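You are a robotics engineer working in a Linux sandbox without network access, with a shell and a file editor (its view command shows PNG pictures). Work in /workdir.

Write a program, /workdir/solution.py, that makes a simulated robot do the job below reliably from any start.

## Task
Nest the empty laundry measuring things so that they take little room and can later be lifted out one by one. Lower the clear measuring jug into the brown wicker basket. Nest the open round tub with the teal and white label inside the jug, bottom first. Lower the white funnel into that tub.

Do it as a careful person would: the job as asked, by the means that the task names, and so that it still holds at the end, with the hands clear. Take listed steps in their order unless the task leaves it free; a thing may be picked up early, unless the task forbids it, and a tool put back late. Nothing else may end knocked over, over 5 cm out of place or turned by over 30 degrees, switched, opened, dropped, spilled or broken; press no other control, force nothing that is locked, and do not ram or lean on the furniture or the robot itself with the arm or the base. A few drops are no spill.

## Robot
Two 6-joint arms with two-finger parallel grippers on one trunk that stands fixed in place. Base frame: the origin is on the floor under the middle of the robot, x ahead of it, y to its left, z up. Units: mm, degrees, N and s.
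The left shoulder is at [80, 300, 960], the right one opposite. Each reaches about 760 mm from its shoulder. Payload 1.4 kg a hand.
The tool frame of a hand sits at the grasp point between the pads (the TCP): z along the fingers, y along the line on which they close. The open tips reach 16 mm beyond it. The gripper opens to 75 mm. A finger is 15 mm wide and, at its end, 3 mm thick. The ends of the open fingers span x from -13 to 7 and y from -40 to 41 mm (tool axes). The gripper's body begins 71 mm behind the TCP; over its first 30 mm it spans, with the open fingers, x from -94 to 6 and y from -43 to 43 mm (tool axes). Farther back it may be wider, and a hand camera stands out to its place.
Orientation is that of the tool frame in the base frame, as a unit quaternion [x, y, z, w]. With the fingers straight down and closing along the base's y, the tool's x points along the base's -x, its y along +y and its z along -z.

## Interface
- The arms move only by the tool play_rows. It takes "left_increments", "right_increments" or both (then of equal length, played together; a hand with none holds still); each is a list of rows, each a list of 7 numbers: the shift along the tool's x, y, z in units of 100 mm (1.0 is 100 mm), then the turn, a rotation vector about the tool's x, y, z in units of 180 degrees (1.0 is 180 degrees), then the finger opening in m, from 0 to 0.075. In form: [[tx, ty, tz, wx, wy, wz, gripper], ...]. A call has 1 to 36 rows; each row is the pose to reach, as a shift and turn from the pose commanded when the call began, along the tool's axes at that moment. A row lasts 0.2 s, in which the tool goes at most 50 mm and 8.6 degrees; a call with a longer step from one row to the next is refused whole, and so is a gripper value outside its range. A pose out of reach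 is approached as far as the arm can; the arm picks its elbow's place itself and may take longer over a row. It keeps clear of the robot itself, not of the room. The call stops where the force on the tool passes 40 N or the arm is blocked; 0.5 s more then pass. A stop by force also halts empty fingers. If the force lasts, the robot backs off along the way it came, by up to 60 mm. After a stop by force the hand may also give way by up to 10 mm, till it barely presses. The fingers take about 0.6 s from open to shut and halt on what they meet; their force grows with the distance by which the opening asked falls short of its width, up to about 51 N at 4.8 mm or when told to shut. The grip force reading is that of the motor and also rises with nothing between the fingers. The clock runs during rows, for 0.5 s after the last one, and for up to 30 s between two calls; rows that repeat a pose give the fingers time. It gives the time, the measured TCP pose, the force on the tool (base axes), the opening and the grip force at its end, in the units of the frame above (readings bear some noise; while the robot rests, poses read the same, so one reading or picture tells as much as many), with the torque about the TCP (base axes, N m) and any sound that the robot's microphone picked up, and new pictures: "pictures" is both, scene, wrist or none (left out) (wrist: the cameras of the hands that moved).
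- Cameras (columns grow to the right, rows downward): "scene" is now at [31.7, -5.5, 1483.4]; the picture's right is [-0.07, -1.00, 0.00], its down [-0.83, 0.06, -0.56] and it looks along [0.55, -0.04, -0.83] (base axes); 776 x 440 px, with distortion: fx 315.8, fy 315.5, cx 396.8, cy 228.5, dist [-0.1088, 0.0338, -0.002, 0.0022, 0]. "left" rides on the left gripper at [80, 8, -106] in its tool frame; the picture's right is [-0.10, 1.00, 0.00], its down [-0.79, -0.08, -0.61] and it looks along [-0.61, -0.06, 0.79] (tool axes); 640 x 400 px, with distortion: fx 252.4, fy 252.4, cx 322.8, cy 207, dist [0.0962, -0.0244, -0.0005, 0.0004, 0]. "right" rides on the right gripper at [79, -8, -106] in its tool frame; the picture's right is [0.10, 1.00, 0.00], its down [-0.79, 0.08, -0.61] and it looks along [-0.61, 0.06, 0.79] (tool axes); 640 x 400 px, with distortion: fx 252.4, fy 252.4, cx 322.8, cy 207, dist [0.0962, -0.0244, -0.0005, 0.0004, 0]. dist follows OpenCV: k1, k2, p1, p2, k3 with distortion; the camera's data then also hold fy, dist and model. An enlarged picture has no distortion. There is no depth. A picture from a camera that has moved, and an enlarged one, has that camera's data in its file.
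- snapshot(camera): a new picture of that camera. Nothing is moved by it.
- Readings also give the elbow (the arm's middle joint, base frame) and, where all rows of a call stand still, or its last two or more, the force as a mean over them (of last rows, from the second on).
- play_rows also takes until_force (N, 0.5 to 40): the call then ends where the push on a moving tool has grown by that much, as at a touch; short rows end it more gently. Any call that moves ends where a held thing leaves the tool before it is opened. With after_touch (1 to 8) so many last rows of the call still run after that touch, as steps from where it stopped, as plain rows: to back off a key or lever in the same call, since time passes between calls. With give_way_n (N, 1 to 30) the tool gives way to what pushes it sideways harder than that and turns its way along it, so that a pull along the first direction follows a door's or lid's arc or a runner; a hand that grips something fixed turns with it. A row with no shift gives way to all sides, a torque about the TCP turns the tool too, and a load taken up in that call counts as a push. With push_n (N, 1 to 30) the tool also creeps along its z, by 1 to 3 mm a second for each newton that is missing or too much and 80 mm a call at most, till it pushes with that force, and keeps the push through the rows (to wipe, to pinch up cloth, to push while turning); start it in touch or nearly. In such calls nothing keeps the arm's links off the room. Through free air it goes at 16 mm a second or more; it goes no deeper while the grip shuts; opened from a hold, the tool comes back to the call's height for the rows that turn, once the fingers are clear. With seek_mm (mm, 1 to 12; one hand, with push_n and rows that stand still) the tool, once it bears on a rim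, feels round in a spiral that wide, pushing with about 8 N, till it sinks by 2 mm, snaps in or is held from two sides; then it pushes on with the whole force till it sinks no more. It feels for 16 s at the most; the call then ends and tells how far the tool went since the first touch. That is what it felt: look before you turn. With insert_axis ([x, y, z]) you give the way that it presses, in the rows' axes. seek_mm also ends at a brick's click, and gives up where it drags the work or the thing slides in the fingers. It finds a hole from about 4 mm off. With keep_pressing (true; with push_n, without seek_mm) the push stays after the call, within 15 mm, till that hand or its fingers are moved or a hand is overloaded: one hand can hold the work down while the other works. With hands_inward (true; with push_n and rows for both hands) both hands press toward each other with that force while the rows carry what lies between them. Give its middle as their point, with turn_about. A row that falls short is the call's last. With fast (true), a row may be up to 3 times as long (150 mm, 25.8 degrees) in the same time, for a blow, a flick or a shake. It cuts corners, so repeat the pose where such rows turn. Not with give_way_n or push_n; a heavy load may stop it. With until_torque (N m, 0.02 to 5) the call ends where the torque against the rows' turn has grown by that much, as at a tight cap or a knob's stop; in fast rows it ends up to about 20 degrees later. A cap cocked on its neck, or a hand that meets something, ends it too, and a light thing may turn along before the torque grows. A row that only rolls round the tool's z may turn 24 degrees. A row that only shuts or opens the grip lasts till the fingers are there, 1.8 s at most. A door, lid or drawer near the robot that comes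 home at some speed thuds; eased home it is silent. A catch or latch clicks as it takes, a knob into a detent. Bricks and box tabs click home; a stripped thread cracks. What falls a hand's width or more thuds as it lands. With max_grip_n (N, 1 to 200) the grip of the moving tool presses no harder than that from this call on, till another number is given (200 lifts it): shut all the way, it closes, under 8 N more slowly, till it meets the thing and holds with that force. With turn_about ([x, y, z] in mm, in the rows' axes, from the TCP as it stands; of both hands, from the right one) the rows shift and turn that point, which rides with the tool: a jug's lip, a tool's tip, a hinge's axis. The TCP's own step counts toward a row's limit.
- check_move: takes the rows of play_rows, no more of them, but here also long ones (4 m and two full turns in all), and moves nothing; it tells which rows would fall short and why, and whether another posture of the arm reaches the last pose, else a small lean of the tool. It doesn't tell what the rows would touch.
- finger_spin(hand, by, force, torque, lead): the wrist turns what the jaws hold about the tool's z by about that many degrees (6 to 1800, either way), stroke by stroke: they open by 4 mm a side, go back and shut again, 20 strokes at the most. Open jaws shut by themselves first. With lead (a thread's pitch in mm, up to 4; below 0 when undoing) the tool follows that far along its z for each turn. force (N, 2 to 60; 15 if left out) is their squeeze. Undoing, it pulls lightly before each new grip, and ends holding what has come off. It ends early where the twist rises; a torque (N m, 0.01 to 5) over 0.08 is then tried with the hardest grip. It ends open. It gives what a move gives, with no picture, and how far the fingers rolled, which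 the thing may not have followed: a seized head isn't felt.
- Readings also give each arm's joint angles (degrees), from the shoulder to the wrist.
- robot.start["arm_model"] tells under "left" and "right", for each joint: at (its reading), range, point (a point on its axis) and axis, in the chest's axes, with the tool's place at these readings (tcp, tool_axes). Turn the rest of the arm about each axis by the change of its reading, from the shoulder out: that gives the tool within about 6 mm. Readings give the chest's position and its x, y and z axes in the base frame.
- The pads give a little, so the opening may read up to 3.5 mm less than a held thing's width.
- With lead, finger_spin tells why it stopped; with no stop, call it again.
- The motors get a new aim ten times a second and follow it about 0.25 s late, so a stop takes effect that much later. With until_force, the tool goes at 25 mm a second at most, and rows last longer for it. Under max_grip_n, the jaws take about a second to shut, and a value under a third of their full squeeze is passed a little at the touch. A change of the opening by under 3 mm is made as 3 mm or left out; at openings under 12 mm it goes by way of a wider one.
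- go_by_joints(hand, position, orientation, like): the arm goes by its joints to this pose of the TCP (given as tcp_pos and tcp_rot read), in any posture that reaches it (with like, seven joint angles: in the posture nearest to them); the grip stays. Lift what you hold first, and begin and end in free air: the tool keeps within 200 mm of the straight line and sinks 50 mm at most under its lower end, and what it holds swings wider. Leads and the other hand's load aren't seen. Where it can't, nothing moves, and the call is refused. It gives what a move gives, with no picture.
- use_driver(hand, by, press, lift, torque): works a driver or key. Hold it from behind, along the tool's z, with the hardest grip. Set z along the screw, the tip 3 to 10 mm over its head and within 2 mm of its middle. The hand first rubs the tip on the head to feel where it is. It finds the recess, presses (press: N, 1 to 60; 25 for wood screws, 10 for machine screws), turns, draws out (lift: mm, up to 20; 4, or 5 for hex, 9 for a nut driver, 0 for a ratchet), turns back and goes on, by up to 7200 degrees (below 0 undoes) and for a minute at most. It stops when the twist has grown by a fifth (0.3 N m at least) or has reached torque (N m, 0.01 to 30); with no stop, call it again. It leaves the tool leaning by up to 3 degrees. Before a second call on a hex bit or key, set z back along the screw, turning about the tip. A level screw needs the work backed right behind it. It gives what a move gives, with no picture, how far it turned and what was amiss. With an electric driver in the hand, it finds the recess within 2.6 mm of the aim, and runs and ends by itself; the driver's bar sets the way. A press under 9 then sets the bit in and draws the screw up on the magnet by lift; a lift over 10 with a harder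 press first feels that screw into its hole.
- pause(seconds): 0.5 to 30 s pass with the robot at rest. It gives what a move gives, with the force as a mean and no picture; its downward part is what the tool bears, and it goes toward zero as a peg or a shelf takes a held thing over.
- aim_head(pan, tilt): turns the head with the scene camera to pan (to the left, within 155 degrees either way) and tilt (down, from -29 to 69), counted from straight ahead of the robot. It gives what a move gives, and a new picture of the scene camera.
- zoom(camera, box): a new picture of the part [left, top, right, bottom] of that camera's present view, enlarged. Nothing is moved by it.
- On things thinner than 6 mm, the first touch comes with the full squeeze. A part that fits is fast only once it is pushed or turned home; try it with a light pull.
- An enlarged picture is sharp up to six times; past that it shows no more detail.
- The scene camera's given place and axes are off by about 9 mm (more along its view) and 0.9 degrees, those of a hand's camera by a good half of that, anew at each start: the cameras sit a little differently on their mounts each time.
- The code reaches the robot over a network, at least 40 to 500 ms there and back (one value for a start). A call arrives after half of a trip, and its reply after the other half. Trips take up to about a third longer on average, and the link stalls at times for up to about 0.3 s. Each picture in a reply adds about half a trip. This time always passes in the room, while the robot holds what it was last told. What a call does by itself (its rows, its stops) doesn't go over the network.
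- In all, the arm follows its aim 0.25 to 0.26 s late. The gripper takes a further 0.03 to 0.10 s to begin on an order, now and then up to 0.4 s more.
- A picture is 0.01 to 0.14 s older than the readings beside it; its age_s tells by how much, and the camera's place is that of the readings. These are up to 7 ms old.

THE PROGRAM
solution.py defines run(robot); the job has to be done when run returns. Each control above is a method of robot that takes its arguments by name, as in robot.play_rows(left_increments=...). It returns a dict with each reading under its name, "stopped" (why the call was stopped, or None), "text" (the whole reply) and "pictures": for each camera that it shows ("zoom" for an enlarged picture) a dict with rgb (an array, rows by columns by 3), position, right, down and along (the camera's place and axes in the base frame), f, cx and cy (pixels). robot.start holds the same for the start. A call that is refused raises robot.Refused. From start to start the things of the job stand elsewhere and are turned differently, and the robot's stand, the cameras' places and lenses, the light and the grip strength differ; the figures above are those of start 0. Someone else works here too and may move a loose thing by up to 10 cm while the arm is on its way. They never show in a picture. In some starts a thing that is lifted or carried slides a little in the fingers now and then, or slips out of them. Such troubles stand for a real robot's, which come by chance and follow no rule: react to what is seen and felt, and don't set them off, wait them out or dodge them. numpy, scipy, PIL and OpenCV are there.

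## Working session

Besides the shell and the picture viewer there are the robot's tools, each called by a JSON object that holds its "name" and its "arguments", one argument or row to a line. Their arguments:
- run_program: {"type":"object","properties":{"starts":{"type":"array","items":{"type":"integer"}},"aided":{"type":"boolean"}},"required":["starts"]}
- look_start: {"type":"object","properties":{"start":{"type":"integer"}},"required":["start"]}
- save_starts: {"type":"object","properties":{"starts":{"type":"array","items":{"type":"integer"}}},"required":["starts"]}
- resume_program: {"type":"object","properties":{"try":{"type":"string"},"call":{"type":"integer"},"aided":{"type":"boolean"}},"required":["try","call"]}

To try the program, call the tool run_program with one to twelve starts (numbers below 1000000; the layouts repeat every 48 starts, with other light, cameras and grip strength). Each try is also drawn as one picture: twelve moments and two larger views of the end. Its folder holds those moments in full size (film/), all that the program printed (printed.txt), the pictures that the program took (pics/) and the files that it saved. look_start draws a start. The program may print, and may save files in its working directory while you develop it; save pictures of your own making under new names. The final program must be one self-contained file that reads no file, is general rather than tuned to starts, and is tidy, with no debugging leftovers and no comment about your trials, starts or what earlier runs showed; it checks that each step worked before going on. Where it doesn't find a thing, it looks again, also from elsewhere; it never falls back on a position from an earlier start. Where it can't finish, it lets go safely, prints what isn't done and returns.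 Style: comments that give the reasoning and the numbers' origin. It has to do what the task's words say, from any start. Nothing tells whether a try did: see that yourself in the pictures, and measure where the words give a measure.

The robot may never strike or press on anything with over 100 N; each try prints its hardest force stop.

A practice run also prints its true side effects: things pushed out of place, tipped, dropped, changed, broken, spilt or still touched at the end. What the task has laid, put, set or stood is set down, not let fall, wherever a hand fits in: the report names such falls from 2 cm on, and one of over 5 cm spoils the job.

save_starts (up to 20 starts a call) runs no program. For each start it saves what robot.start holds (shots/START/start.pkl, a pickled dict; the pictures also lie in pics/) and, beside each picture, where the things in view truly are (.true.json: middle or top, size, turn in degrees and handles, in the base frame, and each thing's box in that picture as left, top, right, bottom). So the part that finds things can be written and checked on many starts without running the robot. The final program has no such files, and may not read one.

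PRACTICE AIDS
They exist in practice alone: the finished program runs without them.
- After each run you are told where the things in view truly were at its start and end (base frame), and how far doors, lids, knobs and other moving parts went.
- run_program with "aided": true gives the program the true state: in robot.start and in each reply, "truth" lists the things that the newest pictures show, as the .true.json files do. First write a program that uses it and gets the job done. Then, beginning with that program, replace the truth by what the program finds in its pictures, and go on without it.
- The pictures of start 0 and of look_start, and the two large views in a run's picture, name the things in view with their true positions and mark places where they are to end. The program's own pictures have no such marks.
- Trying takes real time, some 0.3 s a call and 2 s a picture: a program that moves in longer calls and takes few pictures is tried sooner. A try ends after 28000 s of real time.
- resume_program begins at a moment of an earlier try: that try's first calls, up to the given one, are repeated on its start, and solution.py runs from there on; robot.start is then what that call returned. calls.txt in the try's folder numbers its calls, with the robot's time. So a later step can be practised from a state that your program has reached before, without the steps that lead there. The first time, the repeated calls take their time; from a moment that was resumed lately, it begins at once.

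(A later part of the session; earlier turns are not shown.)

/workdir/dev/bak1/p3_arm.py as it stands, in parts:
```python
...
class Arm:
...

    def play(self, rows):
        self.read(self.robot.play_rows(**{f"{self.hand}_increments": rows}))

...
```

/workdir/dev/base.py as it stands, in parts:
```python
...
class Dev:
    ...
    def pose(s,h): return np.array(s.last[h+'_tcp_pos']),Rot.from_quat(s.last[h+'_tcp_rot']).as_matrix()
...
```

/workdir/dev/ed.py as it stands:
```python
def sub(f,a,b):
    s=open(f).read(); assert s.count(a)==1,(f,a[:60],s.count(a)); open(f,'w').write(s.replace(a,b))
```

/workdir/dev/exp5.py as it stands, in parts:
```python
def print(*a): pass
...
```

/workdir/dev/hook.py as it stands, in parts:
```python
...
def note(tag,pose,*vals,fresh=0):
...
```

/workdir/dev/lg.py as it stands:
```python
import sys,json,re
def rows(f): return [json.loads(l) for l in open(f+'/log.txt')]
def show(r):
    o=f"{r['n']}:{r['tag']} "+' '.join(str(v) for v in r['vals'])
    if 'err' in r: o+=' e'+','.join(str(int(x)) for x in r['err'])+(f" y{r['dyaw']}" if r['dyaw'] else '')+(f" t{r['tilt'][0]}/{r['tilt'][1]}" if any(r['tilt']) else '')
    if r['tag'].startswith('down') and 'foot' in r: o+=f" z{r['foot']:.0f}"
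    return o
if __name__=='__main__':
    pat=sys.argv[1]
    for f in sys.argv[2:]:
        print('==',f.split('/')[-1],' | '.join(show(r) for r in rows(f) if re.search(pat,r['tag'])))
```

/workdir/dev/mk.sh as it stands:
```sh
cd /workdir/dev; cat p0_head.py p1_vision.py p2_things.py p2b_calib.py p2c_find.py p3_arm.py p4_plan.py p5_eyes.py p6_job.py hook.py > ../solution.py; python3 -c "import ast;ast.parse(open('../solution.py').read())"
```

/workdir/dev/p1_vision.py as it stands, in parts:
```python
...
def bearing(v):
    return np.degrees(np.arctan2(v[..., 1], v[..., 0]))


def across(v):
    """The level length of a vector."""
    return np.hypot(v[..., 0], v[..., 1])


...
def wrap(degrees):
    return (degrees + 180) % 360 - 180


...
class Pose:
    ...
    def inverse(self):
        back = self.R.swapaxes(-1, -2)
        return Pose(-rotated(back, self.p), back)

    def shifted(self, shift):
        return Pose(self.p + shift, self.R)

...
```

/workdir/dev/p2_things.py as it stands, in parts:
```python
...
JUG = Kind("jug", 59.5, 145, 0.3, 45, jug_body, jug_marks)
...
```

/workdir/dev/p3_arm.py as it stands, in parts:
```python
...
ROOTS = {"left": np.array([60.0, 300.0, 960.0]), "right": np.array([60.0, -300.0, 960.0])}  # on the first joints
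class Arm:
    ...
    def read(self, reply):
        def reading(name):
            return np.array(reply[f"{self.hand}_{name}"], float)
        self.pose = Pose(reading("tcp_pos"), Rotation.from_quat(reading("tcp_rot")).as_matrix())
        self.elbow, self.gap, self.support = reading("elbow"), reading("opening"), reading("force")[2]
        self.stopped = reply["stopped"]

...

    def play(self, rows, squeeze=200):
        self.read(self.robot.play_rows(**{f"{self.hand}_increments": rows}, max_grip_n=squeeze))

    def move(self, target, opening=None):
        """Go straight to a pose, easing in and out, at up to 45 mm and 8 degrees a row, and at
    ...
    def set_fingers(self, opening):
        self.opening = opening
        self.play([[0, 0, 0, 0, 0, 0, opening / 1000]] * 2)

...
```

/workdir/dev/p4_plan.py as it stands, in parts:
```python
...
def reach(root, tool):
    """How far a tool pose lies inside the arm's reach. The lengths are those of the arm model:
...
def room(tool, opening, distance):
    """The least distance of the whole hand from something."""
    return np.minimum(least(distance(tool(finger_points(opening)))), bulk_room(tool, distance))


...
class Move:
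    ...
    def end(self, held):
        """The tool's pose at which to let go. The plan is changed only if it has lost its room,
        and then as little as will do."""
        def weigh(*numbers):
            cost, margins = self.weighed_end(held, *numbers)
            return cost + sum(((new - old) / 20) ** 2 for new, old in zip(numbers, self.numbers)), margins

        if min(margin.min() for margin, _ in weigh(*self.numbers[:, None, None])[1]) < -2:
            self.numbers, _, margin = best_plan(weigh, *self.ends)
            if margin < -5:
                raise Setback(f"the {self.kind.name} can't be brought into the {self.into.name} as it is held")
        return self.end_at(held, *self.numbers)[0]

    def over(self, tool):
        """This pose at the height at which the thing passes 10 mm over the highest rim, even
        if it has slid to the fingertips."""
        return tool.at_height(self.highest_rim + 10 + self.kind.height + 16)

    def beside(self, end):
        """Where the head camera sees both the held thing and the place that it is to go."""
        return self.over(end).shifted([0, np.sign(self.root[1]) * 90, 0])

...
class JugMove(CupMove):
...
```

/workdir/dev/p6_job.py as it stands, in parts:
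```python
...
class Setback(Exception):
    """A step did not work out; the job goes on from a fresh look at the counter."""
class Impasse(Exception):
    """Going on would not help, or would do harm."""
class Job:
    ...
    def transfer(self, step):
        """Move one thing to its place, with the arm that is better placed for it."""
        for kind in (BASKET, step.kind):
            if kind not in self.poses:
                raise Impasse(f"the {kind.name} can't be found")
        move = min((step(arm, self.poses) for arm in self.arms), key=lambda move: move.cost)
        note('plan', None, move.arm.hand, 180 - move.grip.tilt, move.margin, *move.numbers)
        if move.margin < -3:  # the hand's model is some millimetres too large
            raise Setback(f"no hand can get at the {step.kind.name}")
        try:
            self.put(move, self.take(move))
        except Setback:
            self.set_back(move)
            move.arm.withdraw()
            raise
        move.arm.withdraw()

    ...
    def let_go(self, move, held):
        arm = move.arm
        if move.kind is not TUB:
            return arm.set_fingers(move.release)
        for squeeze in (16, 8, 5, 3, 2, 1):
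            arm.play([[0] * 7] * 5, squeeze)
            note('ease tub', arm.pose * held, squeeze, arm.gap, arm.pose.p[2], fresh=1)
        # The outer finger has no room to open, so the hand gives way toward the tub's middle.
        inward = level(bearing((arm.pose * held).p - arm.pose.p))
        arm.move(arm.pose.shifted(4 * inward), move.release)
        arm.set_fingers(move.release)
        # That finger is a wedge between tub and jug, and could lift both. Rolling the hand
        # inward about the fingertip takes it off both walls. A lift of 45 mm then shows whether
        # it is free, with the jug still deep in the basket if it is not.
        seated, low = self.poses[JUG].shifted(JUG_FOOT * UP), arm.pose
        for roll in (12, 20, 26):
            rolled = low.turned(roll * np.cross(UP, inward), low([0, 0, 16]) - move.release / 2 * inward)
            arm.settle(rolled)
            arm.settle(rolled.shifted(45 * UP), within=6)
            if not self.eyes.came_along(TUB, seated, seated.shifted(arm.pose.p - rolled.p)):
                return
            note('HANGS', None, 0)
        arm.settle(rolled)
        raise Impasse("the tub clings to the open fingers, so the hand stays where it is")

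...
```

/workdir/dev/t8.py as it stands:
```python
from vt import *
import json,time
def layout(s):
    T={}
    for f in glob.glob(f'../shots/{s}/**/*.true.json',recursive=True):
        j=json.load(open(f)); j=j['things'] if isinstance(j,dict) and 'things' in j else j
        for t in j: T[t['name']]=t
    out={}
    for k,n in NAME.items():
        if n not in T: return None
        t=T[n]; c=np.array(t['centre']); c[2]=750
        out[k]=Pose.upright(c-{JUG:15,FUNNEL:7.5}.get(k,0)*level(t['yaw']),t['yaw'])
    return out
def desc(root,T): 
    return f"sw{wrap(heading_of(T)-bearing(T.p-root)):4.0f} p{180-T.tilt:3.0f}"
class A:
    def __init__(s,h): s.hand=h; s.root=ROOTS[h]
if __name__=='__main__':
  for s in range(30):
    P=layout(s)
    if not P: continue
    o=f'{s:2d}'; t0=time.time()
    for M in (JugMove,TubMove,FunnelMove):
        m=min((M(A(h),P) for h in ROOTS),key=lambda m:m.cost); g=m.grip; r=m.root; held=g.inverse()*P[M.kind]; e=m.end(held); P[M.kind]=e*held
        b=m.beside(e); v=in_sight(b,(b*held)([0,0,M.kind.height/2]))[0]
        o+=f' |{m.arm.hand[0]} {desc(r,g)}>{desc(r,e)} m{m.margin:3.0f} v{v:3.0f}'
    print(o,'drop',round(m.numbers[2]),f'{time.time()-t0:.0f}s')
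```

```bash
cd /workdir/dev; python3 - <<'E'
from ed import sub
J='p6_job.py'
sub(J,'''        for squeeze in (16, 8, 5, 3, 2, 1):
            arm.play([[0] * 7] * 5, squeeze)
            note('ease tub', arm.pose * held, squeeze, arm.gap, arm.pose.p[2], fresh=1)
''','')
sub(J,'''        arm.move(arm.pose.shifted(4 * inward), move.release)
        arm.set_fingers(move.release)
''','''        opening = max(move.release, arm.gap + 6)
        arm.move(arm.pose.shifted(4 * inward), opening)
        arm.set_fingers(opening)
        note('free tub', arm.pose * held, arm.gap, fresh=1)
''')
sub(J,"- move.release / 2 * inward","- opening / 2 * inward")
sub(J,'''        if move.margin < -3:  # the hand's model is some millimetres too large
            raise Setback(''','''        if move.margin < -10:  # up to there, the hand's model errs on the safe side
            raise Impasse(''')
sub('p3_arm.py','''    def play(self, rows, squeeze=200):
        self.read(self.robot.play_rows(**{f"{self.hand}_increments": rows}, max_grip_n=squeeze))''','''    def play(self, rows):
        self.read(self.robot.play_rows(**{f"{self.hand}_increments": rows}))''')
sub('p4_plan.py',"if margin < -5:","if margin < -10:")
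sub('p4_plan.py',"[1]) < -2:","[1]) < min(self.margin, 0) - 2:")
E
sh mk.sh
```

```text
(no output)
```

{"name": "run_program", "arguments": {
  "starts": [53,54,59,71,96,106,123,124,147],
  "aided": true
}}

```text
start 53: the program ran to its end; ended at 233 s after 183 calls; force stops 0; side effects: none; picture: runs/033_start53/film.png
truly, at the start (base frame, mm): measuring jug middle [453.0, -284.0, 822.0], turned -90.0 degrees; wicker basket middle [500.0, 0.0, 815.0], turned -90.0 degrees; empty stain powder tub middle [526.0, 416.0, 813.0], turned -85.0 degrees; funnel middle [430.0, -568.0, 792.0], turned -150.0 degrees; top left built-in cupboard drawer middle [559.0, 313.0, 556.0], slid to 0.0 (shut 0.0, open 353.0)
truly, at the end (base frame, mm): measuring jug middle [502.0, 4.0, 830.0], turned -121.0 degrees; wicker basket middle [500.0, 0.0, 815.0], turned -90.0 degrees; empty stain powder tub middle [511.0, 15.0, 825.0], turned -121.0 degrees; funnel middle [515.0, 2.0, 821.0], turned -64.0 degrees
truly, parts that move: top left built-in cupboard drawer slides from 0 (shut) to 353 (open) mm: 0 at the start, 0 to 0 on the way, 0 at the end; work light rocker turns from -7 (shut) to 7 (open) degrees: 7 at the start, 7 to 7 on the way, 7 at the end; top right built-in cupboard drawer slides from 0 (shut) to 353 (open) mm: 0 at the start, 0 to 0 on the way, 0 at the end

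start 54: the program ran to its end; ended at 286 s after 190 calls; force stops 0; side effects: none; picture: runs/033_start54/film.png
truly, at the start (base frame, mm): measuring jug middle [437.0, -197.0, 822.0], turned -74.0 degrees; wicker basket middle [450.0, 100.0, 815.0], turned -90.0 degrees; empty stain powder tub middle [474.0, 394.0, 813.0], turned -109.0 degrees; funnel middle [491.0, -407.0, 792.0], turned -105.0 degrees; top left built-in cupboard drawer middle [509.0, 413.0, 556.0], slid to 0.0 (shut 0.0, open 353.0)
truly, at the end (base frame, mm): measuring jug middle [443.0, 52.0, 830.0], turned -146.0 degrees; wicker basket middle [450.0, 100.0, 815.0], turned -90.0 degrees; empty stain powder tub middle [455.0, 59.0, 825.0], turned -154.0 degrees; funnel middle [468.0, 63.0, 821.0], turned -4.0 degrees
truly, parts that move: top left built-in cupboard drawer slides from 0 (shut) to 353 (open) mm: 0 at the start, 0 to 0 on the way, 0 at the end; work light rocker turns from -7 (shut) to 7 (open) degrees: 7 at the start, 7 to 7 on the way, 7 at the end

start 59: the program ran to its end; ended at 250 s after 179 calls; force stops 0; side effects: none; picture: runs/033_start59/film.png
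truly, at the start (base frame, mm): measuring jug middle [433.0, -188.0, 822.0], turned 63.0 degrees; wicker basket middle [500.0, 150.0, 815.0], turned -90.0 degrees; empty stain powder tub middle [414.0, 546.0, 813.0], turned 139.0 degrees; funnel middle [550.0, -391.0, 792.0], turned 72.0 degrees; top left built-in cupboard drawer middle [559.0, 463.0, 556.0], slid to 0.0 (shut 0.0, open 353.0)
truly, at the end (base frame, mm): measuring jug middle [500.0, 96.0, 830.0], turned 58.0 degrees; wicker basket middle [500.0, 150.0, 815.0], turned -90.0 degrees; empty stain powder tub middle [494.0, 84.0, 825.0], turned 82.0 degrees; funnel middle [487.0, 95.0, 821.0], turned 153.0 degrees
truly, parts that move: top left built-in cupboard drawer slides from 0 (shut) to 353 (open) mm: 0 at the start, 0 to 0 on the way, 0 at the end; work light rocker turns from -7 (shut) to 7 (open) degrees: 7 at the start, 7 to 7 on the way, 7 at the end; top right built-in cupboard drawer slides from 0 (shut) to 353 (open) mm: 0 at the start, 0 to 0 on the way, 0 at the end

start 71: the program ran to its end; ended at 271 s after 183 calls; force stops 0; side effects: none; picture: runs/033_start71/film.png
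truly, at the start (base frame, mm): measuring jug middle [484.0, -279.0, 822.0], turned 28.0 degrees; wicker basket middle [500.0, 50.0, 815.0], turned -90.0 degrees; empty stain powder tub middle [506.0, 316.0, 813.0], turned 54.0 degrees; funnel middle [576.0, -480.0, 792.0], turned 95.0 degrees; top left built-in cupboard drawer middle [559.0, 363.0, 556.0], slid to 0.0 (shut 0.0, open 353.0)
truly, at the end (base frame, mm): measuring jug middle [499.0, 25.0, 830.0], turned 32.0 degrees; wicker basket middle [500.0, 50.0, 815.0], turned -90.0 degrees; empty stain powder tub middle [485.0, 16.0, 825.0], turned 24.0 degrees; funnel middle [477.0, 27.0, 821.0], turned 155.0 degrees
truly, parts that move: top left built-in cupboard drawer slides from 0 (shut) to 353 (open) mm: 0 at the start, 0 to 0 on the way, 0 at the end; work light rocker turns from -7 (shut) to 7 (open) degrees: 7 at the start, 7 to 7 on the way, 7 at the end; top right built-in cupboard drawer slides from 0 (shut) to 353 (open) mm: 0 at the start, 0 to 0 on the way, 0 at the end

start 96: the program ran to its end; ended at 279 s after 195 calls; force stops 0; side effects: none; picture: runs/033_start96/film.png
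truly, at the start (base frame, mm): measuring jug middle [464.0, -292.0, 822.0], turned 149.0 degrees; wicker basket middle [467.0, 22.0, 815.0], turned 96.0 degrees; empty stain powder tub middle [513.0, 313.0, 813.0], turned -12.0 degrees; funnel middle [579.0, -550.0, 792.0], turned 86.0 degrees; top left built-in cupboard drawer middle [559.0, 313.0, 556.0], slid to 0.0 (shut 0.0, open 353.0)
truly, at the end (base frame, mm): measuring jug middle [461.0, -6.0, 830.0], turned -130.0 degrees; wicker basket middle [467.0, 22.0, 815.0], turned 96.0 degrees; empty stain powder tub middle [472.0, 6.0, 825.0], turned -42.0 degrees; funnel middle [467.0, 19.0, 821.0], turned 143.0 degrees
truly, parts that move: top left built-in cupboard drawer slides from 0 (shut) to 353 (open) mm: 0 at the start, 0 to 0 on the way, 0 at the end; work light rocker turns from -7 (shut) to 7 (open) degrees: 7 at the start, 7 to 7 on the way, 7 at the end; top right built-in cupboard drawer slides from 0 (shut) to 353 (open) mm: 0 at the start, 0 to 0 on the way, 0 at the end
Looking again: the jug is no longer where it was seen.

start 106: the program ran to its end; ended at 272 s after 182 calls; force stops 0; side effects: none; picture: runs/033_start106/film.png
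truly, at the start (base frame, mm): measuring jug middle [508.0, -282.0, 822.0], turned 165.0 degrees; wicker basket middle [500.0, 50.0, 815.0], turned -90.0 degrees; empty stain powder tub middle [476.0, 365.0, 813.0], turned -118.0 degrees; funnel middle [551.0, -526.0, 792.0], turned 143.0 degrees; top left built-in cupboard drawer middle [559.0, 363.0, 556.0], slid to 0.0 (shut 0.0, open 353.0)
truly, at the end (base frame, mm): measuring jug middle [483.0, 7.0, 830.0], turned -121.0 degrees; wicker basket middle [500.0, 50.0, 815.0], turned -90.0 degrees; empty stain powder tub middle [491.0, 20.0, 825.0], turned -151.0 degrees; funnel middle [478.0, 17.0, 821.0], turned -163.0 degrees
truly, parts that move: top left built-in cupboard drawer slides from 0 (shut) to 353 (open) mm: 0 at the start, 0 to 0 on the way, 0 at the end; work light rocker turns from -7 (shut) to 7 (open) degrees: 7 at the start, 7 to 7 on the way, 7 at the end; top right built-in cupboard drawer slides from 0 (shut) to 353 (open) mm: 0 at the start, 0 to 0 on the way, 0 at the end

start 123: the program ran to its end; ended at 270 s after 192 calls; force stops 0; side effects: none; picture: runs/033_start123/film.png
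truly, at the start (base frame, mm): measuring jug middle [509.0, -131.0, 822.0], turned 16.0 degrees; wicker basket middle [478.0, 181.0, 815.0], turned -83.0 degrees; empty stain powder tub middle [429.0, 486.0, 813.0], turned -156.0 degrees; funnel middle [495.0, -443.0, 792.0], turned -5.0 degrees; top left built-in cupboard drawer middle [559.0, 463.0, 556.0], slid to 0.0 (shut 0.0, open 353.0)
truly, at the end (base frame, mm): measuring jug middle [493.0, 103.0, 830.0], turned -4.0 degrees; wicker basket middle [478.0, 181.0, 815.0], turned -83.0 degrees; empty stain powder tub middle [480.0, 103.0, 825.0], turned 153.0 degrees; funnel middle [492.0, 100.0, 821.0], turned -33.0 degrees
truly, parts that move: top left built-in cupboard drawer slides from 0 (shut) to 353 (open) mm: 0 at the start, 0 to 0 on the way, 0 at the end; work light rocker turns from -7 (shut) to 7 (open) degrees: 7 at the start, 7 to 7 on the way, 7 at the end; top right built-in cupboard drawer slides from 0 (shut) to 353 (open) mm: 0 at the start, 0 to 0 on the way, 0 at the end

start 124: the program ran to its end; ended at 244 s after 186 calls; force stops 0; side effects: none; picture: runs/033_start124/film.png
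truly, at the start (base frame, mm): measuring jug middle [532.0, -380.0, 822.0], turned -141.0 degrees; wicker basket middle [550.0, 0.0, 815.0], turned -90.0 degrees; empty stain powder tub middle [606.0, 273.0, 813.0], turned -127.0 degrees; funnel middle [574.0, -553.0, 792.0], turned 46.0 degrees; top left built-in cupboard drawer middle [609.0, 313.0, 556.0], slid to 0.0 (shut 0.0, open 353.0)
truly, at the end (base frame, mm): measuring jug middle [559.0, 10.0, 830.0], turned -138.0 degrees; wicker basket middle [550.0, 0.0, 815.0], turned -90.0 degrees; empty stain powder tub middle [571.0, 21.0, 825.0], turned -137.0 degrees; funnel middle [569.0, 34.0, 821.0], turned 132.0 degrees
truly, parts that move: top left built-in cupboard drawer slides from 0 (shut) to 353 (open) mm: 0 at the start, 0 to 0 on the way, 0 at the end; work light rocker turns from -7 (shut) to 7 (open) degrees: 7 at the start, 7 to 7 on the way, 7 at the end; lower floor light rocker turns from -7 (shut) to 7 (open) degrees: 7 at the start, 7 to 7 on the way, 7 at the end; top right built-in cupboard drawer slides from 0 (shut) to 353 (open) mm: 0 at the start, 0 to 0 on the way, 0 at the end

start 147: the program ran to its end; ended at 680 s after 386 calls; force stops 0; side effects: measuring jug was dropped, not set down; picture: runs/033_start147/film.png
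truly, at the start (base frame, mm): measuring jug middle [597.0, -131.0, 822.0], turned 92.0 degrees; wicker basket middle [550.0, 200.0, 815.0], turned -90.0 degrees; empty stain powder tub middle [454.0, 466.0, 813.0], turned -92.0 degrees; funnel middle [488.0, -382.0, 792.0], turned 29.0 degrees
truly, at the end (base frame, mm): measuring jug middle [381.0, 242.0, 48.0], turned 88.0 degrees; wicker basket middle [550.0, 201.0, 815.0], turned -90.0 degrees; empty stain powder tub middle [454.0, 466.0, 813.0], turned -92.0 degrees; funnel middle [488.0, -382.0, 792.0], turned 29.0 degrees
truly, parts that move: work light rocker turns from -7 (shut) to 7 (open) degrees: 7 at the start, 7 to 7 on the way, 7 at the end
Looking again: the jug has slipped out of the fingers.
Looking again: the fingers did not shut on the jug as they should.
Looking again: the fingers did not shut on the jug as they should.
Looking again: the fingers did not shut on the jug as they should.
Looking again: the fingers did not shut on the jug as they should.
Looking again: the fingers did not shut on the jug as they should.
Looking again: the fingers did not shut on the jug as they should.
Looking again: the fingers did not shut on the jug as they should.
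Looking again: the fingers did not shut on the jug as they should.
Not done: the jug is not seen in the basket.
Not done: the tub is not seen in the jug.
Not done: the funnel is not seen in the tub.
```

```bash
cd /workdir/dev; python3 lg.py 'plan|grip|over|down|SETB|counter jug|nested jug|unmoved jug' ../runs/033_start147 | cut -c1-1500; python3 lg.py 'grip|expected tub|over jug|down|free|SETB|HANG' ../runs/033_start{53,54,59,71,96,106,123,124} | sed 's/ -\?[0-9]*\.[0-9][0-9]//g'; python3 an.py ../runs/033_start{53,54,59,71,96,106,123,124} | tail -1; sed -n 10,32p ../runs/033_start147/moves.txt
```

```text
== 033_start147 6:nested jug 0.14 e-18,203,7 y150 | 11:counter jug 0.66 0.53 e1,0,1 y-1 | 11:plan right 60.08 5.93 3.44 -85.06 29.97 | 12:unmoved jug 0.91 e1,0,1 y-1 | 12:grip 1.4 10.1 | 12:SETBACK the jug has slipped out of the fingers | 14:nested jug 0.14 e209,-136,782 y-18 t0/86 | 19:counter jug 0.23 0.36 e59,-398,775 y-137 t0/86 | 20:counter jug 0.23 0.31 e59,-257,775 y-40 t0/86 | 22:nested jug 0.15 e218,-159,781 y-121 t0/86 | 27:counter jug 0.12 0.3 e46,-401,775 y161 t0/86 | 28:counter jug 0.22 0.28 e59,-252,774 y-41 t0/86 | 30:nested jug 0.17 e196,-161,781 y155 t0/86 | 35:counter jug 0.32 0.45 e143,-383,774 y65 t0/86 | 36:plan left 60.08 3.74 -31.1 -74.78 18.23 | 37:unmoved jug 0.79 e143,-383,774 y65 t0/86 | 37:grip -1.3 0.0 | 37:SETBACK the fingers did not shut on the jug as they should | 39:nested jug 0.15 e209,-136,782 y-19 t0/86 | 44:counter jug 0.22 0.36 e59,-398,775 y-137 t0/86 | 45:counter jug 0.23 0.3 e332,-786,774 y-170 t0/86 | 47:nested jug 0.17 e218,-159,781 y-120 t0/86 | 52:counter jug 0.12 0.3 e45,-400,775 y156 t0/86 | 53:counter jug 0.17 0.29 e399,-601,774 y69 t0/86 | 55:nested jug 0.18 e195,-162,781 y151 t0/86 | 60:counter jug 0.32 0.46 e142,-383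,774 y65 t0/86 | 61:plan left 60.08 3.98 -32.78 -74.54 18.97 | 62:unmoved jug 0.8 e142,-383,774 y65 t0/86 | 62:grip -0.6 0.0 | 62:SETBACK the fingers did not shut on the jug as they should | 64:nested jug 0.14 e209,-136,781 y-19 t0/86 | 69:counter jug 0.23 0.37 e39,-398,775 y142 t0/86 | 70:counter jug 0.23 0.29 e5
== 033_start53 12:grip 5.2 | 14:over jug 0.0 e-6,-12,-6 y4 t0/5 | 15:down jug -3.0 e-7,-12,-8 y4 t1/6 z750 | 22:grip 7.0 | 23:expected tub 0.0 e-3,-2,2 t1/3 | 26:down tub 1.9 e-1,2,-1 t1/4 z789 | 27:free tub 11.8 e2,-4,35 t3/0 | 34:grip 0.9 14.1 | 38:down funnel e2,-4,-3 y3 t22/23 z795
== 033_start54 12:grip 5.3 | 14:over jug 0.0 e-2,-4,6 y2 t0/6 | 15:down jug 8.2 e-2,-3,4 y2 t1/7 z750 | 22:grip 5.3 | 23:expected tub 0.0 e-3,1,0 t0/1 | 26:down tub -1.2 e0,-1,-1 z792 | 27:free tub 12.2 e4,-8,33 t2/1 | 34:grip -1.9 14.8 | 38:down funnel e1,-1,-2 y2 t21/22 z772
== 033_start59 12:grip 7.0 | 14:over jug 0.0 e-14,-15,27 y15 t0/2 | 15:down jug 28.1 e-11,-12,26 y14 t2/1 z758 | 22:grip 5.9 | 23:expected tub 0.0 e-4,1,-1 t1/3 | 26:down tub 0.8 e1,1,-1 z797 | 27:free tub 12.5 e5,-5,35 t2/1 | 34:grip -0.4 15.5 | 38:down funnel 3.0 2.1 e-3,-1,2 y1 t22/21 z793
== 033_start71 12:grip 5.3 | 14:over jug 0.0 e-4,-5,-1 y2 t0/4 | 15:down jug 2.9 e-4,-4,-3 y3 t1/5 z754 | 22:grip 5.3 | 23:expected tub 0.0 e-2,-2,1 t0/2 | 26:down tub 0.3 e2,-1,-1 z792 | 27:free tub 12.4 e8,-10,33 t2/1 | 34:grip -1.4 15.6 | 38:down funnel e-2,-3,2 t23/23 z774
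== 033_start96 12:SETBACK the jug is no longer where it was seen | 20:grip 5.0 | 22:over jug 0.0 e-2,-3,3 y5 t0/1 | 23:down jug 5.0 e-3,-4,4 y5 t0/2 z756 | 30:grip 5.6 | 31:expected tub 0.0 e-4,1,3 t1/3 | 34:down tub 0.8 8.8 e1,-1,-1 z793 | 35:free tub 12.1 e6,-10,35 t2/0 | 42:grip -2.1 16.0 | 46:down funnel e-1,-4,1 y1 t24/24 z782
== 033_start106 12:grip 5.8 | 14:over jug 0.0 e-3,1,2 y1 t0/1 | 15:down jug 2.8 e-4,-1,1 t1/1 z757 | 22:grip 5.8 | 23:expected tub 0.0 e-6,3,6 t1/4 | 26:down tub 0.9 e2,1,0 z788 | 27:free tub 11.6 e16,-17,39 t4/0 | 34:grip -1.2 15.7 | 38:down funnel e0,-3,-5 y1 t23/24 z804
== 033_start123 12:grip 10.8 | 14:over jug 0.0 e-2,-5,-4 y-2 t0/3 | 15:down jug -1.2 -16.0 22.2 e-6,-3,-6 y-2 t1/4 z755 | 22:grip 5.4 | 23:expected tub 0.0 e-1,-1,-1 t1/2 | 26:down tub -0.1 e2,-1,-3 t1/1 z795 | 27:free tub 12.6 e5,-9,22 t1/3 | 34:grip -1.4 15.5 | 38:down funnel e2,-4,-3 t22/21 z792
== 033_start124 12:grip 10.1 | 14:over jug 0.0 e-12,-11,1 y13 t0/13 | 15:down jug 7.2 e-12,-12,-1 y13 t1/15 z744 | 22:grip 6.9 | 23:expected tub 0.0 e-10,6,2 t1/4 | 26:down tub 1.1 e5,1,0 t1/1 z784 | 27:free tub 12.0 e14,-14,36 t5/0 | 34:grip -1.6 16.6 | 38:down funnel e-1,0,0 t22/20 z802
along here n8 0.23..0.51; along there n8 0.68..0.87; basket true n33 0.98..1; counter funnel true n25 0.71..0.84; counter jug true n9 0.39..0.73; counter tub true n17 0.67..0.93; down funnel fall n8 8..40; down funnel short n8 -11.83..8.85; down jug fall n8 -13..1; down jug short n8 -3..28.1; down tub fall n8 22..35; down tub short n8 -1.2..1.9; gap cup n14 5..7; gap funnel n10 10.1..16.6; held funnel n8 0.39..0.72; held funnel err n8 1..4.6; held tub n8 0.8..0.92; held tub err n8 2.2..4.6; hole False n8 0.29..0.42; hole True n8 0.75..0.88; loose funnel false n8 0.14..0.35; nested jug false n15 0.13..0.43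; nested jug true n18 0.26..0.65; nested tub false n17 0.06..0.43; nested tub true n16 0.7..0.9; over funnel err n8 1..4.2; over jug err n8 3.2..20.5; over tub err n8 0..3.2; unmoved basket true n8 0.98..1; unmoved funnel true n8 0.9..0.98; unmoved jug moved n1 0.06..0.06; unmoved jug true n16 0.93..1.01; unmoved tub true n16 0.93..0.99
44.5 r 2 [ 555.8 -104.   910.6] Fz 3.3 gap 43.8 None
45.6 r 2 [ 556.  -103.5  903.1] Fz 2.0 gap 43.8 None
46.7 r 2 [ 556.  -103.9  894.5] Fz 1.2 gap 43.8 None
47.8 r 2 [ 555.  -103.7  885.8] Fz 2.1 gap 43.8 None
48.8 r 2 [ 556.3 -103.8  878.9] Fz 3.9 gap 43.8 None
50.1 r 2 [ 561.1 -103.8  881.5] Fz 2.4 gap 10.1 None
53.2 r 12 [ 556.  -106.4 1018.8] Fz 0.0 gap 0.0 stopped in row 11 (right hand): the held thing left the tool; the commanded pose is now the measured one
54.5 r 2 [ 555.9 -106.1 1018.8] Fz -0.5 gap 43.5 None
55.6 r 2 [ 555.9 -106.  1018.9] Fz -1.3 gap 43.5 None
61.1 r 24 [ 165.7 -424.4  962.3] Fz 1.2 gap 19.6 None
106.6 l 24 [ 571.5  -93.6 1048.6] Fz 2.7 gap 44.1 None
108.3 l 5 [569.5 -95.6 943.7] Fz 0.2 gap 44.1 None
109.4 l 2 [570.  -98.3 934. ] Fz -0.6 gap 44.1 None
110.9 l 2 [570.7 -98.9 931.9] Fz 0.5 gap 44.1 None
112.0 l 2 [569.4 -99.  925.1] Fz 2.1 gap 44.1 None
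113.1 l 2 [569.  -97.5 915.7] Fz 0.5 gap 44.1 None
114.2 l 2 [569.5 -97.8 909.4] Fz 2.3 gap 44.1 None
115.3 l 2 [569.5 -97.3 900.7] Fz 1.4 gap 44.1 None
116.4 l 2 [569.7 -96.5 892.1] Fz 1.7 gap 44.1 None
117.5 l 2 [570.5 -97.  884.3] Fz 2.3 gap 44.1 None
118.6 l 2 [569.3 -97.3 876.2] Fz 1.4 gap 44.1 None
120.0 l 2 [568.8 -97.7 875.5] Fz 2.6 gap 0.0 None
121.5 l 2 [568.5 -97.7 874.6] Fz 0.9 gap 44.4 None
```

View /workdir/runs/033_start147/film.png

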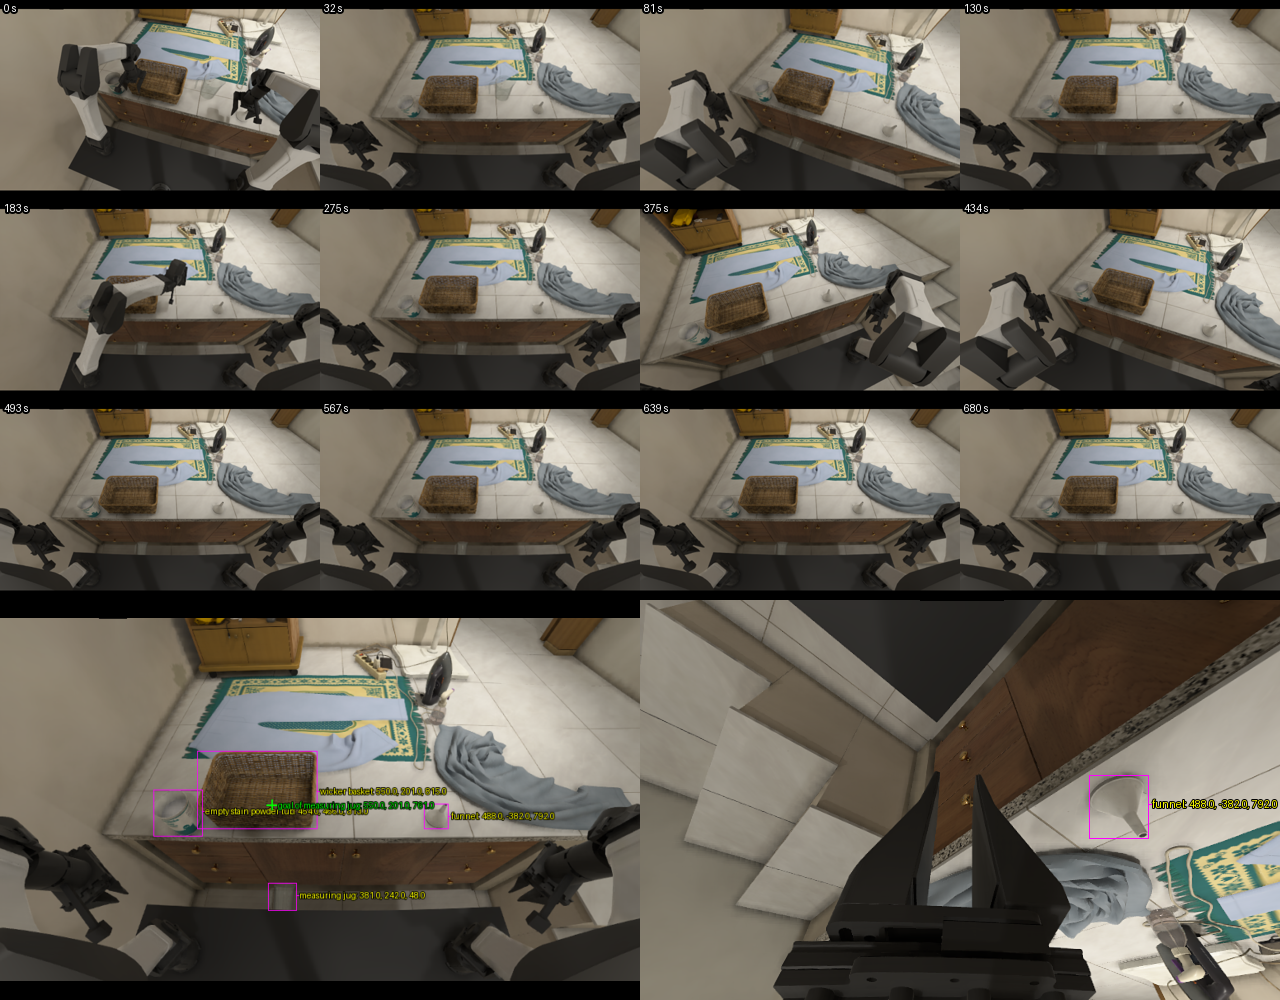

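```bash
cd /workdir/dev; python3 lg.py 'nested jug' ../runs/033_start{53,54,59,71,96,106,123,124} | tr '|' '\n' | awk '$3>0.2' | grep -E 'e-?[0-9]+,-?[0-9]+' | awk '{print $1,$3,$4,$5}' | tr '\n' ';'; cat > t25.py <<'E'
from t8 import *
for s in (3,9,11,13,18,19,22,26,27,28):
    P=layout(s); m=min((JugMove(A(h),P) for h in ROOTS),key=lambda m:m.cost)
    g=m.grip; held=g.inverse()*P[JUG]; e=m.end(held); r=m.root
    ang=abs(wrap(bearing(g.p-P[JUG].p)-P[JUG].yaw))
    print(s,m.arm.hand[0],desc(r,g),'dist',round(across(P[JUG].p-r)),'ang',round(ang),'reach grip/lift/end/over/beside',[round(float(reach(r,t))) for t in (g,m.over(g),e,m.over(e),m.beside(e))],'room',room(g,44,m.others).round(),room(e,44,m.others).round())
E
python3 t25.py
```

```text
== 6:nested jug 0.19;17:nested 0.5 e1,0,0 y3;30:nested 0.4 e1,1,0 y-6;40:nested 0.4 e1,1,0 y-6;== 6:nested jug 0.17;17:nested 0.46 e25,12,-1 y145;30:nested 0.39 e3,4,-1 y-13;40:nested 0.42 e3,5,-1 y-13;== 6:nested jug 0.14;17:nested 0.53 e-2,-29,0 y-129;30:nested 0.38 e4,0,0 y1;40:nested 0.4 e5,0,0 ;== 6:nested jug 0.13;17:nested 0.56 e2,-1,0 y-4;30:nested 0.43 e3,-7,0 y-26;40:nested 0.43 e-26,-17,0 y-179;== 6:nested jug 0.16;25:nested 0.47 e0,-1,0 y2;38:nested 0.34 e16,-32,0 y-75;48:nested 0.36 e44,-48,-1 y91;== 6:nested jug 0.14;17:nested 0.48 e6,-2,-1 y14;30:nested 0.34 e50,-37,0 y-125;40:nested 0.32 e34,-32,-1 y-81;== 6:nested jug 0.19;17:nested 0.65 e2,1,0 y-2;30:nested 0.31 e25,-13,-1 y119;40:nested 0.32 e15,-10,-1 y149;== 6:nested jug 0.18;17:nested 0.57 e1,0,0 y-2;30:nested 0.26 e-18,-14,0 y122;40:nested 0.38 e32,27,0 y-153;3 r sw  41 p 60 dist 559 ang 45 reach grip/lift/end/over/beside [142, 69, 78, 19, 73] room [90.] [6.]
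9 r sw -18 p 54 dist 475 ang 73 reach grip/lift/end/over/beside [220, 126, 92, 23, 43] room [78.] [12.]
11 r sw  33 p 55 dist 379 ang 98 reach grip/lift/end/over/beside [231, 131, 97, 28, 58] room [74.] [10.]
13 r sw -53 p 57 dist 538 ang 40 reach grip/lift/end/over/beside [134, 54, 90, 24, 44] room [42.] [10.]
18 r sw -34 p 60 dist 529 ang 74 reach grip/lift/end/over/beside [103, 37, 68, 10, 52] room [22.] [6.]
19 r sw  -1 p 50 dist 469 ang 101 reach grip/lift/end/over/beside [198, 105, 99, 23, 67] room [77.] [11.]
22 r sw -53 p 48 dist 369 ang 42 reach grip/lift/end/over/beside [266, 113, 99, 23, 45] room [95.] [11.]
26 r sw -54 p 46 dist 475 ang 45 reach grip/lift/end/over/beside [170, 73, 104, 24, 65] room [58.] [10.]
27 l sw  23 p 56 dist 615 ang 43 reach grip/lift/end/over/beside [91, 24, 201, 116, 116] room [17.] [14.]
28 r sw  25 p 54 dist 489 ang 75 reach grip/lift/end/over/beside [149, 69, 93, 25, 44] room [48.] [13.]
```

```bash
cd /workdir/runs; for d in 02[1-9]_* 030_* 031_*; do echo "$d: $(head -c 330 $d/printed.txt | tr '\n' '#')"; done
```

```text
022_start96: shut z884 rel12 t2 g3.6 F51 | 0 z891 rel12 t4 g3.6 F51 | 1 z906 rel12 t3 g3.6 F50 | 2 z906 rel12 t3 g3.6 F51 | 3 z907 rel12 t3 g3.6 F51 | 4 z920 rel12 t4 g3.6 F51 | 5 z936 rel11 t3 g3.6 F50 | 6 z961 rel12 t3 g3.6 F51 | 7 z987 rel12 t3 g3.6 F51 | 8 z1014 rel12 t3 g3.6 F51 | 9 z1014 rel12 t3 g3.6 F51 | 10 z1014 rel12 t3 g3.6 F51#
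023_start96: shut z884 rel12 t2 g3.6 F51 | 0 z1017 rel11 t2 g3.1 F51 | 1 z1018 rel10 t2 g3.1 F51#
024_start123: jug 0/20/45: r13 g5.0 F21 3 2 g4.3 t2 | 0/200/12: r12 g5.0 F52 1 2 g4.7 t2 | 15/200/45: r26 g9.4 F53 4 2 g9.4 t1 | 0/200/45: r11 g4.3 F52 3 OUT g0.0 t3#tub 0/20/45: r9 g8.3 F31 -0 1 g7.9 t2 | 0/200/12: r9 g7.2 F52 0 1 g6.8 t2 | 15/200/45: r18 g11.5 F52 2 3 g7.6 t6 | 0/200/45: r9 g7.9 F52 0 1 g7.9 t2#
024_start124: jug 0/20/45: r16 g5.3 F24 -1 1 g4.8 t5 | 0/200/12: r14 g4.8 F56 1 2 g4.1 t4 | 15/200/45: r27 g5.3 F57 0 1 g4.6 t3 | 0/200/45: r11 g5.8 F57 2 2 g5.5 t1#tub 0/20/45: r8 g5.3 F23 6 OUT g0.0 t6 | lost#
024_start147: jug 0/20/45: r7 g9.0 F16 4 5 g7.6 t4 | 0/200/12: r22 g6.3 F54 2 2 g6.2 t6 | 15/200/45: r29 g7.6 F54 -1 -8 g6.3 t11 | 0/200/45: r16 g5.9 F54 0 2 g5.7 t5#tub 0/20/45: r9 g4.5 F22 OUT g0.0 t1 | lost#
024_start96: jug 0/20/45: r10 g4.3 F21 2 7 g3.2 t3 | 0/200/12: r10 g3.4 F51 0 1 g3.4 t2 | 15/200/45: r26 g4.0 F50 5 19 g2.5 t5 | 0/200/45: r9 g3.1 F51 1 OUT g0.0 t2#tub 0/20/45: r7 g6.1 F38 2 OUT g0.0 t9 | lost#
025_start106: tub 0/10: r7 g2.9 9 9 g2.6 t6 | 0/10: r7 g2.9 10 OUT g0.0 t9 | lost#jug 12/10: r24 g4.9 3 4 g3.5 t9 | 0/10: r8 g3.2 4 2 g3.2 t1 | 12/20: r25 g4.9 2 1 g4.9 t2#
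025_start147: tub 0/10: r10 g4.1 4 OUT g0.0 t9 | lost#jug 12/10: r21 g11.2 9 6 g10.4 t5 | 0/10: r14 g6.0 10 12 g4.3 t5 | 12/20: r28 g7.7 2 1 g7.7 t6#
025_start71: tub 0/10: r5 g4.6 OUT g0.0 t1 | 0/10: r6 g5.0 3 4 g5.2 t1 | 0/20: r8 g5.4 2 5 g5.0 t0 | 10/45: r16 g8.0 OUT g0.0 t2#jug 12/10: r24 g4.8 1 14 g4.2 t2 | 0/10: r11 g4.6 OUT g0.0 t1 | lost#
025_start96: tub 0/10: r6 g5.8 1 2 g5.8 t1 | lost#jug 12/10: r24 g4.1 1 2 g3.6 t4 | 0/10: r9 g3.2 3 2 g3.2 t1 | 12/20: r22 g4.3 2 2 g3.4 t5#
026_start106: tub 0/15: r7 g2.6 3 7 8 6 6 7 7 7 7 7 7 g2.3 t5 | 18/15: r23 g8.4 1 4 5 5 4 5 5 5 5 4 4 g7.8 t4 | 0/15: r8 g4.1 2 5 5 5 4 4 4 5 5 5 5 g4.1 t3#jug 22/15: r33 g6.1 2 2 -0 1 1 2 1 0 0 1 1 g6.1 t2 | 0/15: r9 g3.5 1 12 13 13 13 12 12 12 12 15 15 g2.0 t2#
026_start147: tub 0/15: r9 g4.1 3 5 338 OUT@60 g0.0 t143 | lost#jug 22/15: r22 g11.6 1 4 15 13 10 11 11 11 130 OUT@120 g0.0 t50 | lost#
026_start71: tub 0/15: r8 g5.2 1 1 4 5 5 4 4 4 4 5 4 g4.6 t1 | 18/15: r22 g10.0 2 3 4 134 OUT@80 g0.0 t87 | lost#jug 22/15: r33 g5.4 0 -0 2 2 2 2 2 2 2 1 2 g5.0 t3 | 0/15: r8 g4.3 1 6 6 7 7 7 7 7 7 8 7 g3.4 t2#
027_start147: rel9 | h0 0,0,0 t2 g4.1 F54 | h2 -1,1,-2 t1 g4.1 F54 | h4 -3,0,-3 t3 g4.1 F54 | h12 -3,1,-5 t2 g4.1 F54 | h25 -1,2,-4 t1 g4.1 F54 | h33 -1,3,-4 t1 g4.1 F54 | h42 -1,3,-4 t1 g4.1 F54 | h44 0,3,-4 t1 g4.1 F55 | h50 -1,3,-5 t1 g4.1 F54 | h55 -1,2,-5 t1 g3.9 F54 | h103 -149,175,-366 t164 g0.0 F42 | h103 -708,40,-868 t87 g0.0 F42#[]#
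028_start147: rel8 | h0 0,0,0 t0 g4.6 F8 | h2 2,1,-2 t0 g4.8 F8 | h15 0,8,-10 t8 g4.9 F9 | h78 -37,12,-78 t0 g0.0 F36 | h78 -37,12,-78 t0 g0.0 F36#[]#
029_start147: 44 3/-2 14/-2 26/-4 38/-6 51/-3 62/-3 75/-4 86/-3 44.1#0 1/-6 4/-6 6/-7 8/-7 18/-9 30/-8 42/-8 52/-8 4.1#
030_start147: shut h0 0,0,0 t2 g4.1 | up h17 -2,2,-5 t2 g4.1 | shake h23 -2,4,-4 t1 g3.9 | shake h21 -2,2,-5 t1 g3.9 | shake h30 0,3,-4 t1 g3.9 | shake h64 -48,63,-65 t0 g0.0#
031_start106: tub 16/200:OUT0 [-29,1] | 0/28:5,g0.0 TIP#jug 20/15:1,g-0.3 | 20/200:4,g-1.2 | 20/15:3,g-0.3 | 20/200:5,g-2.0 | 20/15:OUT0 [-234,-44] FLOOR#
031_start123: tub 0/28:2,g-0.7 | 16/28:-3,g-0.3 | 0/200:-2,g-1.0 | 16/200:-1,g-1.8 | 0/28:OUT0 [-26,-4] | 16/28:OUT0 [-26,-6]#jug 20/200:2,g-0.7 | 20/15:1,g-0.3 | 20/200:-3,g-2.9 | 20/15:-0,g-1.0 | 20/200:2,g0.0 | 20/15:-0,g-1.1#
031_start124: tub 16/200:-1,g-0.5 | 0/28:OUT0 [-39,0] | 16/28:2,g-2.5 | 0/200:0,g0.0 | 16/200:2,g-4.2 | 0/28:11,g-0.2#jug 20/15:2,g-0.7 | 20/200:2,g-1.1 | 20/15:43,g-3.9 | 20/200:3,g-0.2 | 20/15:OUT0 [2,-6] | 20/200:3,g0.0#
031_start53: tub 0/28:OUT0 [-18,-3] | 16/28:OUT0 [-41,1] | 0/200:OUT0 [-26,-2] | 16/200:2,g-3.0 | 0/28:OUT0 [-29,18] | 16/28:6,g-4.4#jug 20/200:4,g-0.4 | 20/15:OUT0 [155,-33] TIP#
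031_start54: tub 0/28:4,g-0.8 | 16/28:-1,g-3.1 | 0/200:OUT1 [-153,-47] TIP#jug 20/200:-1,g0.0 | 20/15:OUT1 [56,9] | 20/200:2,g0.0 | 20/15:6,g-1.2 | 20/200:2,g-0.8 | 20/15:0,g0.0#
031_start59: tub 16/200:-1,g-4.0 | 0/28:7,g0.4 TIP#jug 20/15:4,g-2.1 | 20/200:1,g0.0 | 20/15:-0,g0.0 | 20/200:2,g-0.7 | 20/15:1,g-0.1 | 20/200:2,g0.0#
031_start71: tub 0/28:8,g-2.0 | 16/28:2,g-5.2 | 0/200:6,g-1.2 | 16/200:1,g-3.4 | 0/28:1,g0.0 | 16/28:OUT0 [-36,31]#jug 20/200:-1,g-0.6 | 20/15:1,g-0.7 | 20/200:OUT0 [-20,79] | 20/15:-0,g0.0 | 20/200:-1,g-0.7 | 20/15:1,g0.1#
031_start96: tub 16/200:1,g-4.5 | 0/28:2,g-1.4 | 16/28:OUT1 [-27,27] TIP#jug 20/15:-0,g0.0 | 20/200:10,g-1.5 | 20/15:0,g0.0 | 20/200:-0,g0.0 | 20/15:12,g-1.4 | 20/200:1,g0.0#
```

```bash
cd /workdir/dev; python3 - <<'E'
import glob,numpy as np
from lg import rows
T=[];F=[];NT=[];NF=[]
for f in glob.glob('../runs/0[123]*_start*'):
    try: rs=rows(f)
    except: continue
    if f[8:11]<'019': continue
    for r in rs:
        if 'err' not in r: continue
        ok=np.linalg.norm(r['err'])<35
        if r['tag']=='counter jug': (T if ok else F).append(r['vals'][0])
        if r['tag']=='nested jug':
            J,B,U=r['truth']['jug'],r['truth']['basket'],r['truth']['tub']
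            inb=np.hypot(J[0]-B[0],J[1]-B[1])<130 and J[2]>800; wt=np.hypot(J[0]-U[0],J[1]-U[1])<40
            if not wt: (NT if inb else NF).append(r['vals'][0])
print(sorted(T)[:12],len(T),sorted(F)[-12:],len(F)); print(sorted(NT)[:12],len(NT),sorted(NF)[-12:],len(NF))
E
python3 lg.py 'counter jug|basket' ../runs/020_start96 | cut -c1-1200
```

```text
[0.39, 0.43, 0.45, 0.49, 0.52, 0.53, 0.54, 0.56, 0.58, 0.63, 0.63, 0.64] 33 [0.29, 0.29, 0.29, 0.31, 0.32, 0.32, 0.32, 0.32, 0.32, 0.32, 0.32, 0.32] 53
[0.41, 0.42, 0.46, 0.47, 0.47, 0.47, 0.48, 0.48, 0.49, 0.5, 0.5, 0.53] 40 [0.18, 0.18, 0.18, 0.19, 0.19, 0.19, 0.19, 0.2, 0.2, 0.2, 0.2, 0.2] 68
== 020_start96 6:basket 0.99 e-1,-1,0 | 11:counter jug 0.69 0.61 e0,-2,1 | 14:basket 0.99 e-1,-1,0 | 19:counter jug 0.73 0.63 e0,-2,1 y1 | 22:basket 0.99 e-1,-1,0 | 27:counter jug 0.28 0.34 e914,739,774 y124 t0/86 | 28:counter jug 0.29 0.31 e914,739,774 y125 t0/86 | 30:basket 0.99 e-1,-1,0 | 35:counter jug 0.29 0.33 e917,758,775 y66 t0/86 | 36:counter jug 0.29 0.32 e913,745,775 y122 t0/86 | 38:basket 0.99 e-1,-1,0 | 43:counter jug 0.28 0.31 e914,734,774 y126 t0/86 | 44:counter jug 0.27 0.3 e1270,68,775 y61 t0/86 | 46:basket 0.99 e-1,-1,0 | 53:counter jug 0.13 0.57 e1233,655,774 y-117 t0/86 | 54:counter jug 0.23 0.5 e1259,175,774 y-104 t0/86
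```

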